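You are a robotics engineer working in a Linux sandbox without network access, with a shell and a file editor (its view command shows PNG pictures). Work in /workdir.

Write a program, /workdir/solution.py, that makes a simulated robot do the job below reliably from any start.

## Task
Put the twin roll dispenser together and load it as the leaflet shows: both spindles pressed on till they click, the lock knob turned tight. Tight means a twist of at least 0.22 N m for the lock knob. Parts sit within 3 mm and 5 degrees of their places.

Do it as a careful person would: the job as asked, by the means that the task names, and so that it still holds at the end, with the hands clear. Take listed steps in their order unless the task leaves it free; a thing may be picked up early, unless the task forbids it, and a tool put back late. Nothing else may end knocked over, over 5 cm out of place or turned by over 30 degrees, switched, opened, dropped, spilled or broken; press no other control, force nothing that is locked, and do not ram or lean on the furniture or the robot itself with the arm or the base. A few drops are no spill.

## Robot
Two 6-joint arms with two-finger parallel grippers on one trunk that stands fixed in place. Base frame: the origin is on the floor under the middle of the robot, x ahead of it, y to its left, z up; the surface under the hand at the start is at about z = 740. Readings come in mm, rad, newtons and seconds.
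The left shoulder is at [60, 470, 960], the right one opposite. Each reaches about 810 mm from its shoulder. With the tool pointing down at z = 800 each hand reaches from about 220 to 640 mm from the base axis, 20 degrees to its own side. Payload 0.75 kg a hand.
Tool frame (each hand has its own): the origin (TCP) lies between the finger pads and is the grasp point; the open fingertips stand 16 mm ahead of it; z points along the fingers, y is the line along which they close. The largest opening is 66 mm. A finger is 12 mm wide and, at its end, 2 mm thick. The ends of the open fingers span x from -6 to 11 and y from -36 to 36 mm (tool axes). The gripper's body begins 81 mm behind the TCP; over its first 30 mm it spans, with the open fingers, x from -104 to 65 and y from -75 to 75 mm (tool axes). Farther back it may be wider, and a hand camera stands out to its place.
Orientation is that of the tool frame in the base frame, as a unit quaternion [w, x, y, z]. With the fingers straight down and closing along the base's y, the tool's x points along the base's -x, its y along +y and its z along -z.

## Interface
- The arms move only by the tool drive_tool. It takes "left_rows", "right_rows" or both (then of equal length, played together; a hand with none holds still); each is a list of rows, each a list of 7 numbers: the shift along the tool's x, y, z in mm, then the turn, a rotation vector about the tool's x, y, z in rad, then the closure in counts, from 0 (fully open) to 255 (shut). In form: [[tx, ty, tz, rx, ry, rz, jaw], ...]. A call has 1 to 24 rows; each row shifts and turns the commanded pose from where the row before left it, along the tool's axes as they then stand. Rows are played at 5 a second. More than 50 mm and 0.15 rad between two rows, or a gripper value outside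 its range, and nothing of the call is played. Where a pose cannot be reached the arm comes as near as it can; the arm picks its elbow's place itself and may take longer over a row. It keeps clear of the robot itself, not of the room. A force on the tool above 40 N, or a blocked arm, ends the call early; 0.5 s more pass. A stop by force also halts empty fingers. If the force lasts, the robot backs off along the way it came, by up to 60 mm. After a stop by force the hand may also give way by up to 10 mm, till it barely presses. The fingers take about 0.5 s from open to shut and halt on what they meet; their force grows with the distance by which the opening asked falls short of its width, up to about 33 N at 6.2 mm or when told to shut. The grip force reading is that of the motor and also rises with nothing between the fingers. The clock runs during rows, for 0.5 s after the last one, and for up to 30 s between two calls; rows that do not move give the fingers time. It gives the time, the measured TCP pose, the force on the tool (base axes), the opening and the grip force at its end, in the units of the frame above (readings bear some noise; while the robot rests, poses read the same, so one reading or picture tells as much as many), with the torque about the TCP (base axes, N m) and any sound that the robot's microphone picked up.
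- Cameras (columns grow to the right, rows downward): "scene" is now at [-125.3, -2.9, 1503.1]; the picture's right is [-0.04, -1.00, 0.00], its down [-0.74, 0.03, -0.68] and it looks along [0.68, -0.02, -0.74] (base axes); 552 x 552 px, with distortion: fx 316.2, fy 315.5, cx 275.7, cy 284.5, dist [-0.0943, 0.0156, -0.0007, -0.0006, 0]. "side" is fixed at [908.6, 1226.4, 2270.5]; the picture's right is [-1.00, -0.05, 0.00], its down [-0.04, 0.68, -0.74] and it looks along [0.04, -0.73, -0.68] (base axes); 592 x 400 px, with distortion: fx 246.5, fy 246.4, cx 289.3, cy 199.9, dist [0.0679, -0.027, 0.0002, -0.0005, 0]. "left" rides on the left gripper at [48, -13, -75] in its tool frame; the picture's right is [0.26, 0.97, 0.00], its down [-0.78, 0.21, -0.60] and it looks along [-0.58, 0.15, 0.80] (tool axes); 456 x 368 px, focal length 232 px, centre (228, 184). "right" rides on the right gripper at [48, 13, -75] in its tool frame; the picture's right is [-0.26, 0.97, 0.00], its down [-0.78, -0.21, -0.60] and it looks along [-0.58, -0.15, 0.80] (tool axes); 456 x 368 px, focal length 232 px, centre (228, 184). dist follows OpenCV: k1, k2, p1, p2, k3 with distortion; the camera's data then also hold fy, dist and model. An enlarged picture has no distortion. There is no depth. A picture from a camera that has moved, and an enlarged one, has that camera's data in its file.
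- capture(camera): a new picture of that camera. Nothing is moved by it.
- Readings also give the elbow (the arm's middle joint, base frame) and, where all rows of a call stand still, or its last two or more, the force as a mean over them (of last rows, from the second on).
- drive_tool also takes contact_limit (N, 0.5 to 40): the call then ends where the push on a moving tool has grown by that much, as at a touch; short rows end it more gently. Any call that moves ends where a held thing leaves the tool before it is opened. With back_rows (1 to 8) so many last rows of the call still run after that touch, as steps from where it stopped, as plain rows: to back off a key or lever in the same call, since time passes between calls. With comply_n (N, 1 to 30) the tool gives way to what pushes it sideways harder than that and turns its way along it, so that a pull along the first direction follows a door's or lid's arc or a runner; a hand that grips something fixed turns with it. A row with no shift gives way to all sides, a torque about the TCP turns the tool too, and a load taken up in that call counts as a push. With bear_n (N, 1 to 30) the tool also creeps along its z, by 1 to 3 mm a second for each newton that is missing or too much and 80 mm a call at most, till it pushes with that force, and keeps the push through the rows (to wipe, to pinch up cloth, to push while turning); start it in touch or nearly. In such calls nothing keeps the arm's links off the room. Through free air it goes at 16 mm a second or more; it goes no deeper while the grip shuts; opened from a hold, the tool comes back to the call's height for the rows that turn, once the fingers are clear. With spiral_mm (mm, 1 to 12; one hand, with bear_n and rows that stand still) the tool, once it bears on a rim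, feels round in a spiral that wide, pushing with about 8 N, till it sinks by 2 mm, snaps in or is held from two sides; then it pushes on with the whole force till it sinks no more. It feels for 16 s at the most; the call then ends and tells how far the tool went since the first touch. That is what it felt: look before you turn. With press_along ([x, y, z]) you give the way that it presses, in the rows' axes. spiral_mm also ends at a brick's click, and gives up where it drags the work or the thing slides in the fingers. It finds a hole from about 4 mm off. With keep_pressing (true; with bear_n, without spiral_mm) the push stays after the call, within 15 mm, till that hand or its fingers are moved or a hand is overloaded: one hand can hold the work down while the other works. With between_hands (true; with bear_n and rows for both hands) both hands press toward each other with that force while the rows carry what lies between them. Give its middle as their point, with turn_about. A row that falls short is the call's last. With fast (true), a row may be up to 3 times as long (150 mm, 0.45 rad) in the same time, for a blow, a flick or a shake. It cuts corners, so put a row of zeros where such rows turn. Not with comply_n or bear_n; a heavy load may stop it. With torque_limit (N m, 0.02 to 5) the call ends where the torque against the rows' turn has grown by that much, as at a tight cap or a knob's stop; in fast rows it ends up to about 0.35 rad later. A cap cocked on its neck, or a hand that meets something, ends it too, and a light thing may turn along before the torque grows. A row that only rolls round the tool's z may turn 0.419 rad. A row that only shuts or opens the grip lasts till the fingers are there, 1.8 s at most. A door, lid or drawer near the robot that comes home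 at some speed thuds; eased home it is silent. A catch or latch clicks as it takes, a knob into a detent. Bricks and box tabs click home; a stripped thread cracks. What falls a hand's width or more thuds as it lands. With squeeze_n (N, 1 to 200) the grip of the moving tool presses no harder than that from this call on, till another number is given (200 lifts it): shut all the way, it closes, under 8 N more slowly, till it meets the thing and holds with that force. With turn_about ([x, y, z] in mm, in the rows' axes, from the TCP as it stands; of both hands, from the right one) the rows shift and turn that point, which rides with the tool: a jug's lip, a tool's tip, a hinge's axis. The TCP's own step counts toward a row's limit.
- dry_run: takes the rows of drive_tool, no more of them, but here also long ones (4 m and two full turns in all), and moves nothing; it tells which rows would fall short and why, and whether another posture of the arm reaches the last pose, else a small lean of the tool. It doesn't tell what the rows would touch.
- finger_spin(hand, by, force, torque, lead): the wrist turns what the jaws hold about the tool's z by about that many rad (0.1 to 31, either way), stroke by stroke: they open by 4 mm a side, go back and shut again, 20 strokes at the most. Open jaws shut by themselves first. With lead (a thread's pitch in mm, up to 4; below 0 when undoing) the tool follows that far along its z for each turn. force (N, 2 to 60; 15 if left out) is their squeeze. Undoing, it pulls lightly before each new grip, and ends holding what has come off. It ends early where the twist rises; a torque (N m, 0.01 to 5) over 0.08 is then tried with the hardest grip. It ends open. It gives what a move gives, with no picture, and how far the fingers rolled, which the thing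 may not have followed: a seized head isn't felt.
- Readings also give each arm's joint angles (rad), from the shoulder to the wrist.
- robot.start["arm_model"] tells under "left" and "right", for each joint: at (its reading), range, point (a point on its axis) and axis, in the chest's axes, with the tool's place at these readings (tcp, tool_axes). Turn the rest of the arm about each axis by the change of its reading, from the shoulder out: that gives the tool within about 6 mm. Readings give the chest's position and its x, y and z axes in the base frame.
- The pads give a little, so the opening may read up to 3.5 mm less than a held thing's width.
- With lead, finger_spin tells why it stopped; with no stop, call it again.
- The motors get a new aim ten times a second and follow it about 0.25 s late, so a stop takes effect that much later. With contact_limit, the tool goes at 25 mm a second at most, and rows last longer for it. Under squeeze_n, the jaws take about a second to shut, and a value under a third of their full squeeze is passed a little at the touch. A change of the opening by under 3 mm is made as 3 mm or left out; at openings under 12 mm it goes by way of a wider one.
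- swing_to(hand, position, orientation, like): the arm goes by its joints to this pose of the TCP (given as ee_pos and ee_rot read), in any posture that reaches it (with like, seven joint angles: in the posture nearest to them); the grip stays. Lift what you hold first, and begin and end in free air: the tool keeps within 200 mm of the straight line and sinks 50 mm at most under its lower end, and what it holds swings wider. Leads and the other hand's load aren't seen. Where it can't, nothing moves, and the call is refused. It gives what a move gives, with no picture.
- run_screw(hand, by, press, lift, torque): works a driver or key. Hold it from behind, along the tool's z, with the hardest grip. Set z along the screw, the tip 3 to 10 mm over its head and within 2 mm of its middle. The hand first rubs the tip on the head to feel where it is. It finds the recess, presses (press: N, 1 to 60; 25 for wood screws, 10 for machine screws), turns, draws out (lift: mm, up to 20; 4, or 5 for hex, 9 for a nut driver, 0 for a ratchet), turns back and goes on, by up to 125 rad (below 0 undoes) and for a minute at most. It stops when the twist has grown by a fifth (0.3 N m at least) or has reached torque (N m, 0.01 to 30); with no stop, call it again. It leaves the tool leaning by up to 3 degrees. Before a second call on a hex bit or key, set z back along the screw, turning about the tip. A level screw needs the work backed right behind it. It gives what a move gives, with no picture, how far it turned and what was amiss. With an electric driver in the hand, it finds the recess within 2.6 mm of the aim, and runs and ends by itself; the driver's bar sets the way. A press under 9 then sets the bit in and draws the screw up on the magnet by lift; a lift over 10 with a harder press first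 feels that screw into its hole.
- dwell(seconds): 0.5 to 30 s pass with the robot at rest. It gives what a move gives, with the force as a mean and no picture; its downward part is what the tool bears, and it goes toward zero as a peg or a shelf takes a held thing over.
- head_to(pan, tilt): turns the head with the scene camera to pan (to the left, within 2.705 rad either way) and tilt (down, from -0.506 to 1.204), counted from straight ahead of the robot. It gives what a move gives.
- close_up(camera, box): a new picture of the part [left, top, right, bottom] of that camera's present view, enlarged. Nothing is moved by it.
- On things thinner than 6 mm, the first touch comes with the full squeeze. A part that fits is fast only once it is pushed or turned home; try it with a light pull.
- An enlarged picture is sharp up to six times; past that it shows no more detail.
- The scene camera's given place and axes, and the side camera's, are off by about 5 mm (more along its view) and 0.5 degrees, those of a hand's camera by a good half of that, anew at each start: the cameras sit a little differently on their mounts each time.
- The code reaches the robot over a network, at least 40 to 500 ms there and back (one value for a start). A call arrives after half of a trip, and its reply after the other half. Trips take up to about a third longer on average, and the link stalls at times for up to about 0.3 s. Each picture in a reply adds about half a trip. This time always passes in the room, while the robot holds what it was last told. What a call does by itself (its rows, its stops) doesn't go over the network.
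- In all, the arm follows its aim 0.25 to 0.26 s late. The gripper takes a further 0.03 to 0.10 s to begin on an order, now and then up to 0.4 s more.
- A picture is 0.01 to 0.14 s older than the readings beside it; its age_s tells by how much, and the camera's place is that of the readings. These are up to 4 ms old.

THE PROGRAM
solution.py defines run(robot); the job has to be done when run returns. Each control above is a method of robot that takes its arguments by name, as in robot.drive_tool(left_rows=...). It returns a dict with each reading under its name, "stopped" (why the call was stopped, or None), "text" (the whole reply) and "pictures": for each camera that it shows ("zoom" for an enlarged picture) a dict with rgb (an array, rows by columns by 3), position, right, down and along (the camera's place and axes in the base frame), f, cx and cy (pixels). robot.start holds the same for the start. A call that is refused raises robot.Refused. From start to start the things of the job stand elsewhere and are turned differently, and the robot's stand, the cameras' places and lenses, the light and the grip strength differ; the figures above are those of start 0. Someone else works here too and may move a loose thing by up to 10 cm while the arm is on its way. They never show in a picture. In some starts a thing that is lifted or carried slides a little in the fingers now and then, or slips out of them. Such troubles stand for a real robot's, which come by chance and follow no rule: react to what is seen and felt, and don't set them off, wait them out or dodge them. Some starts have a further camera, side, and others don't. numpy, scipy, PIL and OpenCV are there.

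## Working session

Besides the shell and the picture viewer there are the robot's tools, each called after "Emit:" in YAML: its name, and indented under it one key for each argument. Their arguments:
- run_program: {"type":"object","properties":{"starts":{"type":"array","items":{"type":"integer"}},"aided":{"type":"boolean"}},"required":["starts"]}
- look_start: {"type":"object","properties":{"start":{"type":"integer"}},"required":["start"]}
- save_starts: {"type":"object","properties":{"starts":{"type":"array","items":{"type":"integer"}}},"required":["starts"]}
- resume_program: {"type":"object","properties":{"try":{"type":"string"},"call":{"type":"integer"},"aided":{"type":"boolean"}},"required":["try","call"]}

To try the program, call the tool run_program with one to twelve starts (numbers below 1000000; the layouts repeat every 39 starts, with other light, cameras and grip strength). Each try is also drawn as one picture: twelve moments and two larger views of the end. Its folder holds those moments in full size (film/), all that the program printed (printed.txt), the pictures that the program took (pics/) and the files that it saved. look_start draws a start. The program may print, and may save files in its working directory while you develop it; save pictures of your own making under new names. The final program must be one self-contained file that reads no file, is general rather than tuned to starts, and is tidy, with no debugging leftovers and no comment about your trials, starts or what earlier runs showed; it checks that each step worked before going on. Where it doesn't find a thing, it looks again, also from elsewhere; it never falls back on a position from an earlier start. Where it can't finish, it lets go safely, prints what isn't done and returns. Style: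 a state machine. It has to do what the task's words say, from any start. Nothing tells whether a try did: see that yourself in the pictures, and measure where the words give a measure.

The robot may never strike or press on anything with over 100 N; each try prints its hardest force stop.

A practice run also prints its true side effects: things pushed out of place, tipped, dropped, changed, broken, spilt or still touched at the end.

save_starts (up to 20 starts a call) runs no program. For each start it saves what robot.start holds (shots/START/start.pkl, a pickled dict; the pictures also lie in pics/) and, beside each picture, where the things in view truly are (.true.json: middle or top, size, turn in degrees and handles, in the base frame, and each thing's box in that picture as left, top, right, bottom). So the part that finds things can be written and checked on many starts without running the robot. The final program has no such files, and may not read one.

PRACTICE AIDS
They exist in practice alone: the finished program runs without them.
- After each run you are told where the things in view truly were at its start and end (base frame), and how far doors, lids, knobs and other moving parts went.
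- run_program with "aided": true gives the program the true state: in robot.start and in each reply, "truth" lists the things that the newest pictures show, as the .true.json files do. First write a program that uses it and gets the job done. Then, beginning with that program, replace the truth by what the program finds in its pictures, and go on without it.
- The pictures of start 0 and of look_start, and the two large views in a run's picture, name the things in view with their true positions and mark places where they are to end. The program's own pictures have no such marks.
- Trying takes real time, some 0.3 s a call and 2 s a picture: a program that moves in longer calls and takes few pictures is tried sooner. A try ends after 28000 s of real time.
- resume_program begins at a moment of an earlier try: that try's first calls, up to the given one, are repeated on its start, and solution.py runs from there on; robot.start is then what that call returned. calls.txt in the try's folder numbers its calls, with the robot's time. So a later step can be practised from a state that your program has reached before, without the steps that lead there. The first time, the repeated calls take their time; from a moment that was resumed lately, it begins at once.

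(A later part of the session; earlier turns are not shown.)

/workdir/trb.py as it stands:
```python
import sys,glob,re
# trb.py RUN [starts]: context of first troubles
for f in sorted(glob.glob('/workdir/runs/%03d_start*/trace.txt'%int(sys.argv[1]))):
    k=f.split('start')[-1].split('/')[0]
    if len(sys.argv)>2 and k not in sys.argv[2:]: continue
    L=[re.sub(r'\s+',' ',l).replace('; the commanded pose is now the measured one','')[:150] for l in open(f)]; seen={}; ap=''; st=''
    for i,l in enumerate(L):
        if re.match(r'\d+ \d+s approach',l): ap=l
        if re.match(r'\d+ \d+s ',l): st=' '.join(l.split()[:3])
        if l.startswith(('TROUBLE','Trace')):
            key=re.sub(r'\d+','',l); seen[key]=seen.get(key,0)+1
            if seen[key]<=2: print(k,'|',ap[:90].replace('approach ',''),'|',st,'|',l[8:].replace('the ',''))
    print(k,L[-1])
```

Emit:
run_program:
  starts: [169,178,179,184,188,189,192,193,159,160,167,175]
  aided: true

```text
start 169: the program ran to its end; ended at 1373 s after 671 calls; force stops 1, the hardest at 40 N; side effects: none; picture: runs/061_start169/film.png
truly, at the start (base frame, mm): back plate middle [506.0, -104.0, 811.0], turned 3.0 degrees; dispenser cover middle [546.0, -376.0, 805.0], turned -108.0 degrees; shutter middle [302.0, -147.0, 793.0], turned -92.0 degrees; brake ring middle [299.0, 256.0, 745.0], turned 21.0 degrees; pink toilet roll middle [565.0, 99.0, 789.0], turned 88.0 degrees; brake ring middle [403.0, 142.0, 745.0], turned -128.0 degrees; pink toilet roll middle [664.0, 280.0, 789.0], turned -85.0 degrees; lock knob middle [297.0, -305.0, 751.0], turned -131.0 degrees; roll spindle middle [493.0, 358.0, 758.0], turned -93.0 degrees; roll spindle middle [297.0, 101.0, 758.0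], turned 67.0 degrees; slotted block middle [302.0, -147.0, 754.0], turned -92.0 degrees
truly, at the end (base frame, mm): back plate middle [400.0, -19.0, 811.0], turned -45.0 degrees; dispenser cover middle [400.0, -19.0, 809.0], turned -45.0 degrees; shutter middle [388.0, -95.0, 789.0], turned 135.0 degrees; brake ring middle [356.0, 26.0, 749.0], turned 64.0 degrees; pink toilet roll middle [447.0, -64.0, 803.0], turned -142.0 degrees; brake ring middle [444.0, -64.0, 749.0], turned 170.0 degrees; pink toilet roll middle [357.0, 27.0, 803.0], turned -28.0 degrees; lock knob middle [400.0, -19.0, 886.0], turned 126.0 degrees; roll spindle middle [444.0, -63.0, 796.0], turned -74.0 degrees; roll spindle middle [356.0, 26.0, 796.0], turned 27.0 degrees
end 671 calls 1371s sim 1302s real seated 9

start 178: the program ran to its end; ended at 1294 s after 707 calls; force stops 0; side effects: none; picture: runs/061_start178/film.png
truly, at the start (base frame, mm): back plate middle [569.0, -138.0, 811.0], turned 87.0 degrees; dispenser cover middle [575.0, -592.0, 805.0], turned 117.0 degrees; shutter middle [374.0, -367.0, 793.0], turned -118.0 degrees; brake ring middle [433.0, 158.0, 745.0], turned -82.0 degrees; pink toilet roll middle [620.0, 107.0, 789.0], turned -85.0 degrees; brake ring middle [463.0, 58.0, 745.0], turned -131.0 degrees; pink toilet roll middle [627.0, 270.0, 789.0], turned 47.0 degrees; lock knob middle [588.0, -310.0, 751.0], turned -104.0 degrees; roll spindle middle [375.0, -198.0, 758.0], turned 62.0 degrees; roll spindle middle [350.0, -92.0, 758.0], turned -30.0 degrees; slotted block middle [374.0, -367.0, 754.0], turned -118.0 degrees; dispenser leaflet middle [804.0, -182.0, 873.0], turned -85.0 degrees
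truly, at the end (base frame, mm): back plate middle [389.0, -45.0, 811.0], turned -94.0 degrees; dispenser cover middle [389.0, -45.0, 809.0], turned -94.0 degrees; shutter middle [327.0, -86.0, 789.0], turned -94.0 degrees; brake ring middle [384.0, -107.0, 749.0], turned -116.0 degrees; pink toilet roll middle [394.0, 16.0, 803.0], turned 73.0 degrees; brake ring middle [393.0, 18.0, 749.0], turned -150.0 degrees; pink toilet roll middle [387.0, -107.0, 803.0], turned 75.0 degrees; lock knob middle [389.0, -45.0, 886.0], turned 1.0 degrees; roll spindle middle [384.0, -107.0, 796.0], turned -48.0 degrees; roll spindle middle [393.0, 18.0, 796.0], turned 100.0 degrees; slotted block middle [373.0, -367.0, 754.0], turned -118.0 degrees
end 707 calls 1294s sim 1238s real seated 9

start 179: the program ran to its end; ended at 1558 s after 820 calls; force stops 0; side effects: none; picture: runs/061_start179/film.png
truly, at the start (base frame, mm): back plate middle [527.0, -20.0, 811.0], turned 177.0 degrees; dispenser cover middle [525.0, -262.0, 805.0], turned 119.0 degrees; shutter middle [331.0, -174.0, 793.0], turned -79.0 degrees; brake ring middle [466.0, 115.0, 745.0], turned 83.0 degrees; pink toilet roll middle [505.0, 226.0, 789.0], turned 166.0 degrees; brake ring middle [389.0, 271.0, 745.0], turned -110.0 degrees; pink toilet roll middle [577.0, 373.0, 789.0], turned 156.0 degrees; lock knob middle [330.0, -361.0, 751.0], turned -180.0 degrees; roll spindle middle [364.0, 164.0, 758.0], turned -151.0 degrees; roll spindle middle [311.0, 7.0, 758.0], turned 161.0 degrees; slotted block middle [331.0, -174.0, 754.0], turned -79.0 degrees
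truly, at the end (base frame, mm): back plate middle [481.0, -561.0, 811.0], turned -104.0 degrees; dispenser cover middle [480.0, -562.0, 809.0], turned -104.0 degrees; shutter middle [410.0, -592.0, 789.0], turned -104.0 degrees; brake ring middle [466.0, -622.0, 749.0], turned 114.0 degrees; pink toilet roll middle [494.0, -502.0, 803.0], turned -74.0 degrees; brake ring middle [496.0, -501.0, 749.0], turned 162.0 degrees; pink toilet roll middle [465.0, -624.0, 803.0], turned -70.0 degrees; lock knob middle [481.0, -561.0, 886.0], turned 55.0 degrees; roll spindle middle [466.0, -623.0, 796.0], turned 168.0 degrees; roll spindle middle [496.0, -500.0, 796.0], turned -155.0 degrees
TROUBLE the spindle does not find its way on
TROUBLE the spindle does not find its way on
end 820 calls 1557s sim 1545s real seated 9

start 184: the program ran to its end; ended at 1409 s after 733 calls; force stops 1, the hardest at 40 N; side effects: none; picture: runs/061_start184/film.png
truly, at the start (base frame, mm): back plate middle [478.0, -28.0, 811.0], turned 166.0 degrees; dispenser cover middle [479.0, -290.0, 805.0], turned -95.0 degrees; shutter middle [311.0, -246.0, 793.0], turned -91.0 degrees; brake ring middle [310.0, 151.0, 745.0], turned -152.0 degrees; pink toilet roll middle [514.0, 186.0, 789.0], turned -77.0 degrees; brake ring middle [283.0, 443.0, 745.0], turned 98.0 degrees; pink toilet roll middle [683.0, 378.0, 789.0], turned 112.0 degrees; lock knob middle [632.0, -239.0, 751.0], turned -101.0 degrees; roll spindle middle [518.0, 320.0, 758.0], turned -33.0 degrees; roll spindle middle [369.0, 338.0, 758.0], turned -173.0 degrees; slotted block middle [311.0, -246.0, 754.0], turned -91.0 degrees
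truly, at the end (base frame, mm): back plate middle [487.0, -554.0, 811.0], turned -174.0 degrees; dispenser cover middle [487.0, -554.0, 809.0], turned -174.0 degrees; shutter middle [436.0, -497.0, 789.0], turned 6.0 degrees; brake ring middle [424.0, -560.0, 749.0], turned -42.0 degrees; pink toilet roll middle [551.0, -549.0, 803.0], turned 167.0 degrees; brake ring middle [550.0, -547.0, 749.0], turned 150.0 degrees; pink toilet roll middle [424.0, -563.0, 803.0], turned 132.0 degrees; lock knob middle [487.0, -554.0, 886.0], turned 55.0 degrees; roll spindle middle [425.0, -560.0, 796.0], turned 118.0 degrees; roll spindle middle [550.0, -547.0, 796.0], turned 82.0 degrees
TROUBLE the brake ring is not in the hand
end 733 calls 1408s sim 1374s real seated 9

start 188: the program ran to its end; ended at 1298 s after 690 calls; force stops 0; side effects: none; picture: runs/061_start188/film.png
truly, at the start (base frame, mm): back plate middle [507.0, -53.0, 811.0], turned -86.0 degrees; dispenser cover middle [548.0, -421.0, 805.0], turned 35.0 degrees; shutter middle [319.0, -178.0, 793.0], turned -113.0 degrees; brake ring middle [389.0, 298.0, 745.0], turned 120.0 degrees; pink toilet roll middle [519.0, 204.0, 789.0], turned 172.0 degrees; brake ring middle [277.0, -43.0, 745.0], turned 113.0 degrees; pink toilet roll middle [547.0, 351.0, 789.0], turned 125.0 degrees; lock knob middle [362.0, 13.0, 751.0], turned -110.0 degrees; roll spindle middle [378.0, 159.0, 758.0], turned 40.0 degrees; roll spindle middle [639.0, 48.0, 758.0], turned 78.0 degrees; slotted block middle [319.0, -178.0, 754.0], turned -113.0 degrees; dispenser leaflet middle [794.0, -49.0, 873.0], turned -94.0 degrees
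truly, at the end (base frame, mm): back plate middle [349.0, 64.0, 811.0], turned -87.0 degrees; dispenser cover middle [349.0, 64.0, 809.0], turned -87.0 degrees; shutter middle [290.0, 14.0, 789.0], turned -87.0 degrees; brake ring middle [346.0, 127.0, 749.0], turned 33.0 degrees; pink toilet roll middle [352.0, 0.0, 803.0], turned -171.0 degrees; brake ring middle [352.0, 1.0, 749.0], turned 54.0 degrees; pink toilet roll middle [344.0, 126.0, 803.0], turned 69.0 degrees; lock knob middle [349.0, 64.0, 886.0], turned -163.0 degrees; roll spindle middle [346.0, 127.0, 796.0], turned -4.0 degrees; roll spindle middle [352.0, 1.0, 796.0], turned -143.0 degrees
TROUBLE there is no way to fit the lock knob
end 690 calls 1298s sim 1267s real seated 9

start 189: the program ran to its end; ended at 1235 s after 601 calls; force stops 16, the hardest at 40 N; side effects: none; picture: runs/061_start189/film.png
truly, at the start (base frame, mm): back plate middle [527.0, 39.0, 811.0], turned 17.0 degrees; dispenser cover middle [596.0, -408.0, 805.0], turned -41.0 degrees; shutter middle [509.0, -192.0, 793.0], turned -91.0 degrees; brake ring middle [331.0, 124.0, 745.0], turned -94.0 degrees; pink toilet roll middle [624.0, 263.0, 789.0], turned -74.0 degrees; brake ring middle [384.0, 443.0, 745.0], turned 171.0 degrees; pink toilet roll middle [534.0, 462.0, 789.0], turned 173.0 degrees; lock knob middle [368.0, -191.0, 751.0], turned -42.0 degrees; roll spindle middle [298.0, -8.0, 758.0], turned -80.0 degrees; roll spindle middle [365.0, 285.0, 758.0], turned -22.0 degrees; slotted block middle [509.0, -192.0, 754.0], turned -91.0 degrees
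truly, at the end (base frame, mm): back plate middle [470.0, -558.0, 811.0], turned -17.0 degrees; dispenser cover middle [470.0, -558.0, 809.0], turned -17.0 degrees; shutter middle [496.0, -630.0, 789.0], turned 163.0 degrees; brake ring middle [530.0, -576.0, 749.0], turned 98.0 degrees; pink toilet roll middle [530.0, -574.0, 803.0], turned 99.0 degrees; brake ring middle [410.0, -539.0, 749.0], turned -26.0 degrees; pink toilet roll middle [412.0, -541.0, 803.0], turned -149.0 degrees; lock knob middle [470.0, -558.0, 886.0], turned -64.0 degrees; roll spindle middle [410.0, -540.0, 796.0], turned -138.0 degrees; roll spindle middle [530.0, -576.0, 796.0], turned -2.0 degrees
TROUBLE the right hand was stopped: stopped in row 13 (right hand): the force on the tool passed its limit at 40 N (the readings are from after the stop); the commanded pose is now the measured one
TROUBLE the right hand was stopped: stopped in row 11 (right hand): the force on the tool passed its limit at 40 N (the readings are from after the stop); the commanded pose is now the measured one
TROUBLE the right hand was stopped: stopped in row 9 (right hand): the force on the tool passed its limit at 40 N (the readings are from after the stop); the commanded pose is now the measured one
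TROUBLE the right hand was stopped: stopped in row 8 (right hand): the force on the tool passed its limit at 40 N (the readings are from after the stop); the commanded pose is now the measured one
end 601 calls 1233s sim 1288s real seated 9

start 192: the program ran to its end; ended at 502 s after 250 calls; force stops 0; side effects: none; picture: runs/061_start192/film.png
truly, at the start (base frame, mm): back plate middle [565.0, -197.0, 811.0], turned 71.0 degrees; dispenser cover middle [626.0, -517.0, 805.0], turned 44.0 degrees; shutter middle [397.0, -343.0, 793.0], turned -80.0 degrees; brake ring middle [406.0, 201.0, 745.0], turned 71.0 degrees; pink toilet roll middle [527.0, 55.0, 789.0], turned 86.0 degrees; brake ring middle [364.0, 107.0, 745.0], turned -153.0 degrees; pink toilet roll middle [610.0, 267.0, 789.0], turned 12.0 degrees; lock knob middle [403.0, -442.0, 751.0], turned 71.0 degrees; roll spindle middle [359.0, -9.0, 758.0], turned 133.0 degrees; roll spindle middle [657.0, 41.0, 758.0], turned -85.0 degrees; slotted block middle [397.0, -343.0, 754.0], turned -80.0 degrees
truly, at the end (base frame, mm): back plate middle [446.0, 118.0, 827.0], turned 88.0 degrees; dispenser cover middle [626.0, -517.0, 805.0], turned 44.0 degrees; shutter middle [397.0, -343.0, 793.0], turned -80.0 degrees; brake ring middle [575.0, 431.0, 745.0], turned -49.0 degrees; pink toilet roll middle [425.0, 445.0, 789.0], turned -1.0 degrees; brake ring middle [574.0, 536.0, 745.0], turned 57.0 degrees; pink toilet roll middle [623.0, 218.0, 789.0], turned 14.0 degrees; lock knob middle [403.0, -442.0, 751.0], turned 71.0 degrees; roll spindle middle [353.0, -15.0, 758.0], turned -137.0 degrees; roll spindle middle [657.0, 41.0, 758.0], turned -85.0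 degrees
TROUBLE the back plate does not show
TROUBLE the back plate does not show
TROUBLE the back plate does not show
TROUBLE the back plate does not show
end 250 calls 502s sim 562s real seated 0

start 193: the program ran to its end; ended at 1187 s after 614 calls; force stops 0; side effects: none; picture: runs/061_start193/film.png
truly, at the start (base frame, mm): back plate middle [537.0, 1.0, 811.0], turned 92.0 degrees; dispenser cover middle [548.0, -487.0, 805.0], turned 151.0 degrees; shutter middle [295.0, -283.0, 793.0], turned -94.0 degrees; brake ring middle [307.0, 268.0, 745.0], turned 178.0 degrees; pink toilet roll middle [372.0, 402.0, 789.0], turned 28.0 degrees; brake ring middle [510.0, 197.0, 745.0], turned -84.0 degrees; pink toilet roll middle [566.0, 343.0, 789.0], turned -45.0 degrees; lock knob middle [402.0, -170.0, 751.0], turned 46.0 degrees; roll spindle middle [379.0, 158.0, 758.0], turned 12.0 degrees; roll spindle middle [322.0, -58.0, 758.0], turned -28.0 degrees; slotted block middle [295.0, -283.0, 754.0], turned -94.0 degrees
truly, at the end (base frame, mm): back plate middle [344.0, -73.0, 811.0], turned 91.0 degrees; dispenser cover middle [345.0, -73.0, 809.0], turned 90.0 degrees; shutter middle [406.0, -26.0, 789.0], turned -89.0 degrees; brake ring middle [345.0, -135.0, 749.0], turned -82.0 degrees; pink toilet roll middle [342.0, -10.0, 803.0], turned 174.0 degrees; brake ring middle [344.0, -10.0, 749.0], turned 112.0 degrees; pink toilet roll middle [346.0, -137.0, 803.0], turned 101.0 degrees; lock knob middle [344.0, -73.0, 886.0], turned 69.0 degrees; roll spindle middle [344.0, -10.0, 796.0], turned 38.0 degrees; roll spindle middle [345.0, -136.0, 796.0], turned -38.0 degrees
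end 614 calls 1186s sim 1115s real seated 9

start 159: the program ran to its end; ended at 2098 s after 1006 calls; force stops 12, the hardest at 40 N; side effects: none; picture: runs/061_start159/film.png
truly, at the start (base frame, mm): back plate middle [585.0, -69.0, 811.0], turned 72.0 degrees; dispenser cover middle [609.0, -390.0, 805.0], turned -132.0 degrees; shutter middle [343.0, -99.0, 793.0], turned -116.0 degrees; brake ring middle [483.0, 466.0, 745.0], turned -105.0 degrees; pink toilet roll middle [526.0, 181.0, 789.0], turned -116.0 degrees; brake ring middle [327.0, 312.0, 745.0], turned 115.0 degrees; pink toilet roll middle [539.0, 343.0, 789.0], turned -82.0 degrees; lock knob middle [381.0, -313.0, 751.0], turned -162.0 degrees; roll spindle middle [327.0, 106.0, 758.0], turned -127.0 degrees; roll spindle middle [437.0, 32.0, 758.0], turned 92.0 degrees; slotted block middle [343.0, -99.0, 754.0], turned -116.0 degrees
truly, at the end (base frame, mm): back plate middle [544.0, 520.0, 811.0], turned 164.0 degrees; dispenser cover middle [609.0, -390.0, 805.0], turned -132.0 degrees; shutter middle [517.0, 593.0, 789.0], turned 164.0 degrees; brake ring middle [484.0, 537.0, 749.0], turned -109.0 degrees; pink toilet roll middle [605.0, 502.0, 803.0], turned -87.0 degrees; brake ring middle [605.0, 502.0, 749.0], turned -95.0 degrees; pink toilet roll middle [482.0, 537.0, 803.0], turned -11.0 degrees; lock knob middle [381.0, -313.0, 751.0], turned -162.0 degrees; roll spindle middle [484.0, 538.0, 796.0], turned 74.0 degrees; roll spindle middle [605.0, 503.0, 796.0], turned 89.0 degrees
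TROUBLE the shutter does not stand in its slot
TROUBLE the shutter does not stand in its slot
TROUBLE the shutter does not stand in its slot
TROUBLE the shutter does not stand in its slot
end 1006 calls 2098s sim 2176s real seated 6

start 160: the program ran to its end; ended at 1140 s after 616 calls; force stops 0; side effects: none; picture: runs/061_start160/film.png
truly, at the start (base frame, mm): back plate middle [549.0, -70.0, 811.0], turned 96.0 degrees; dispenser cover middle [432.0, -428.0, 805.0], turned 177.0 degrees; shutter middle [329.0, -268.0, 793.0], turned -63.0 degrees; brake ring middle [328.0, 204.0, 745.0], turned 128.0 degrees; pink toilet roll middle [478.0, 160.0, 789.0], turned 13.0 degrees; brake ring middle [376.0, 440.0, 745.0], turned -142.0 degrees; pink toilet roll middle [635.0, 365.0, 789.0], turned 24.0 degrees; lock knob middle [619.0, -283.0, 751.0], turned 163.0 degrees; roll spindle middle [325.0, 15.0, 758.0], turned 61.0 degrees; roll spindle middle [328.0, -113.0, 758.0], turned -80.0 degrees; slotted block middle [329.0, -268.0, 754.0], turned -63.0 degrees
truly, at the end (base frame, mm): back plate middle [353.0, -19.0, 811.0], turned -84.0 degrees; dispenser cover middle [353.0, -20.0, 809.0], turned -84.0 degrees; shutter middle [296.0, -72.0, 789.0], turned -84.0 degrees; brake ring middle [359.0, -82.0, 749.0], turned -90.0 degrees; pink toilet roll middle [348.0, 41.0, 803.0], turned -8.0 degrees; brake ring middle [346.0, 43.0, 749.0], turned 93.0 degrees; pink toilet roll middle [360.0, -83.0, 803.0], turned 180.0 degrees; lock knob middle [353.0, -19.0, 886.0], turned -103.0 degrees; roll spindle middle [359.0, -82.0, 796.0], turned -89.0 degrees; roll spindle middle [346.0, 43.0, 796.0], turned 151.0 degrees
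end 616 calls 1139s sim 1111s real seated 9

start 167: the program ran to its end; ended at 1428 s after 641 calls; force stops 0; side effects: none; picture: runs/061_start167/film.png
truly, at the start (base frame, mm): back plate middle [556.0, -72.0, 811.0], turned 175.0 degrees; dispenser cover middle [445.0, -435.0, 805.0], turned -86.0 degrees; shutter middle [429.0, -238.0, 793.0], turned -77.0 degrees; brake ring middle [348.0, 350.0, 745.0], turned -145.0 degrees; pink toilet roll middle [422.0, 184.0, 789.0], turned -169.0 degrees; brake ring middle [428.0, 490.0, 745.0], turned 75.0 degrees; pink toilet roll middle [569.0, 444.0, 789.0], turned -15.0 degrees; lock knob middle [329.0, -160.0, 751.0], turned -167.0 degrees; roll spindle middle [353.0, 44.0, 758.0], turned 111.0 degrees; roll spindle middle [551.0, 165.0, 758.0], turned 132.0 degrees; slotted block middle [429.0, -238.0, 754.0], turned -77.0 degrees
truly, at the end (base frame, mm): back plate middle [390.0, 65.0, 811.0], turned -84.0 degrees; dispenser cover middle [390.0, 66.0, 809.0], turned -84.0 degrees; shutter middle [334.0, 13.0, 789.0], turned 96.0 degrees; brake ring middle [396.0, 2.0, 749.0], turned 71.0 degrees; pink toilet roll middle [382.0, 127.0, 803.0], turned 180.0 degrees; brake ring middle [383.0, 128.0, 749.0], turned -70.0 degrees; pink toilet roll middle [398.0, 2.0, 803.0], turned 32.0 degrees; lock knob middle [390.0, 65.0, 886.0], turned -53.0 degrees; roll spindle middle [383.0, 128.0, 796.0], turned 46.0 degrees; roll spindle middle [397.0, 2.0, 796.0], turned 170.0 degrees
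end 641 calls 1426s sim 1340s real seated 9

start 175: the program ran to its end; ended at 1340 s after 703 calls; force stops 0; side effects: none; picture: runs/061_start175/film.png
truly, at the start (base frame, mm): back plate middle [548.0, -13.0, 811.0], turned -94.0 degrees; dispenser cover middle [517.0, -440.0, 805.0], turned 66.0 degrees; shutter middle [466.0, -234.0, 793.0], turned -94.0 degrees; brake ring middle [324.0, 261.0, 745.0], turned 156.0 degrees; pink toilet roll middle [625.0, 227.0, 789.0], turned 95.0 degrees; brake ring middle [455.0, 195.0, 745.0], turned -88.0 degrees; pink toilet roll middle [457.0, 420.0, 789.0], turned 107.0 degrees; lock knob middle [572.0, -217.0, 751.0], turned 136.0 degrees; roll spindle middle [363.0, -71.0, 758.0], turned -105.0 degrees; roll spindle middle [382.0, 117.0, 758.0], turned 19.0 degrees; slotted block middle [466.0, -234.0, 754.0], turned -94.0 degrees
truly, at the end (base frame, mm): back plate middle [418.0, -33.0, 811.0], turned -74.0 degrees; dispenser cover middle [418.0, -33.0, 809.0], turned -74.0 degrees; shutter middle [371.0, -94.0, 789.0], turned -74.0 degrees; brake ring middle [435.0, -94.0, 749.0], turned -99.0 degrees; pink toilet roll middle [402.0, 29.0, 803.0], turned 123.0 degrees; brake ring middle [401.0, 27.0, 749.0], turned -89.0 degrees; pink toilet roll middle [435.0, -93.0, 803.0], turned 34.0 degrees; lock knob middle [418.0, -33.0, 886.0], turned -120.0 degrees; roll spindle middle [401.0, 27.0, 796.0], turned 145.0 degrees; roll spindle middle [435.0, -94.0, 796.0], turned -95.0 degrees
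end 703 calls 1339s sim 1286s real seated 9
```

```bash
cd /workdir && ls && python3 trb.py 61 2>&1 | head -150
```

```text
an1.py
an10.py
an11.py
an12.py
an13.py
an14.py
an15.py
an16.py
an17.py
an18.py
an19.py
an2.py
an20.py
an21.py
an22.py
an23.py
an24.py
an25.py
an26.py
an27.py
an28.py
an29.py
an3.py
an30.py
an31.py
an32.py
an33.py
an34.py
an35.py
an36.py
an37.py
an38.py
an39.py
an4.py
an40.py
an41.py
an42.py
an43.py
an44.py
an45.py
an5.py
an6.py
an7.py
an8.py
an9.py
brief.py
build.py
dev.py
e.py
e2.py
ed.py
evalhand.py
exp_base.py
hook.py
lay.py
pics
plotplan.py
resume.txt
rs
runs
sh.py
shots
simplan.py
snap.py
solution.py
sp.sh
src
start0
t1.py
tmp
tools.py
trace.txt
trb.py
viz.py
159 | 81 151s back plate left spot [420. 465.] cost 18.0 pitch 54->54 rise 0  | 91 185s transport | left hand was stopped: stopped in row 11 (left hand): force on tool passed its limit at 40 N (readings are from after stop
159 | 81 151s back plate left spot [420. 465.] cost 18.0 pitch 54->54 rise 0  | 95 199s survey | left hand was stopped: stopped in row 14 (left hand): force on tool passed its limit at 40 N (readings are from after stop
159 | 394 854s shutter left seat cost 2.5 pitch 20->19 rise 0  | 443 975s confirm_slot | shutter does not stand in its slot 
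159 | 394 854s shutter left seat cost 2.5 pitch 20->19 rise 0  | 496 1081s confirm_slot | shutter does not stand in its slot 
159 | 394 854s shutter left seat cost 2.5 pitch 20->19 rise 0  | 815 1730s confirm_slot | shutter does not show in hand 
159 end 1006 calls 2098s sim 2176s real seated 6 
160 end 616 calls 1139s sim 1111s real seated 9 
167 end 641 calls 1426s sim 1340s real seated 9 
169 end 671 calls 1371s sim 1302s real seated 9 
175 end 703 calls 1339s sim 1286s real seated 9 
178 end 707 calls 1294s sim 1238s real seated 9 
179 | 148 286s spindle left seat cost 1.3 pitch 46->45 rise 0  | 182 356s enter | spindle does not find its way on 
179 | 148 286s spindle left seat cost 1.3 pitch 46->45 rise 0  | 261 482s enter | spindle does not find its way on 
179 end 820 calls 1557s sim 1545s real seated 9 
184 | 254 490s brake ring left seat cost 0.6 pitch 19->19 rise 10  | 258 502s grip | brake ring is not in hand 
184 end 733 calls 1408s sim 1374s real seated 9 
188 | 498 949s cover right seat cost 3.2 pitch 30->30 rise 0  | 560 1081s choose | there is no way to fit lock knob 
188 end 690 calls 1298s sim 1267s real seated 9 
189 | 324 644s back plate right spot [ 450. -525.] cost 6.5 pitch 54->54 rise 0  | 336 675s transport | right hand was stopped: stopped in row 19 (right hand): arm was blocked 
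189 | 324 644s back plate right spot [ 450. -525.] cost 6.5 pitch 54->54 rise 0  | 337 680s survey | right hand was stopped: stopped in row 7 (right hand): arm was blocked 
189 | 324 644s back plate right spot [ 450. -525.] cost 6.5 pitch 54->54 rise 0  | 339 684s survey | right hand was stopped: stopped in row 13 (right hand): force on tool passed its limit at 40 N (readings are from after st
189 | 324 644s back plate right spot [ 450. -525.] cost 6.5 pitch 54->54 rise 0  | 344 703s survey | right hand was stopped: stopped in row 11 (right hand): force on tool passed its limit at 40 N (readings are from after st
189 | 324 644s back plate right spot [ 450. -525.] cost 6.5 pitch 54->54 rise 0  | 348 716s survey | right hand was stopped: stopped in row 9 (right hand): force on tool passed its limit at 40 N (readings are from after sto
189 | 324 644s back plate right spot [ 450. -525.] cost 6.5 pitch 54->54 rise 0  | 352 729s survey | right hand was stopped: stopped in row 8 (right hand): force on tool passed its limit at 40 N (readings are from after sto
189 end 601 calls 1233s sim 1288s real seated 9 
192 | 58 81s roll left spot [585. 525.] cost 3.0 pitch 0->0 rise 0  | 58 81s approach | roll is no longer where it was 
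192 | 161 342s back plate right spot [435. 135.] cost 17.6 pitch 54->54 rise 0  | 180 384s survey | back plate does not show 
192 | 161 342s back plate right spot [435. 135.] cost 17.6 pitch 54->54 rise 0  | 190 408s survey | back plate does not show 
192 end 250 calls 502s sim 562s real seated 0 
193 end 614 calls 1186s sim 1115s real seated 9 
```

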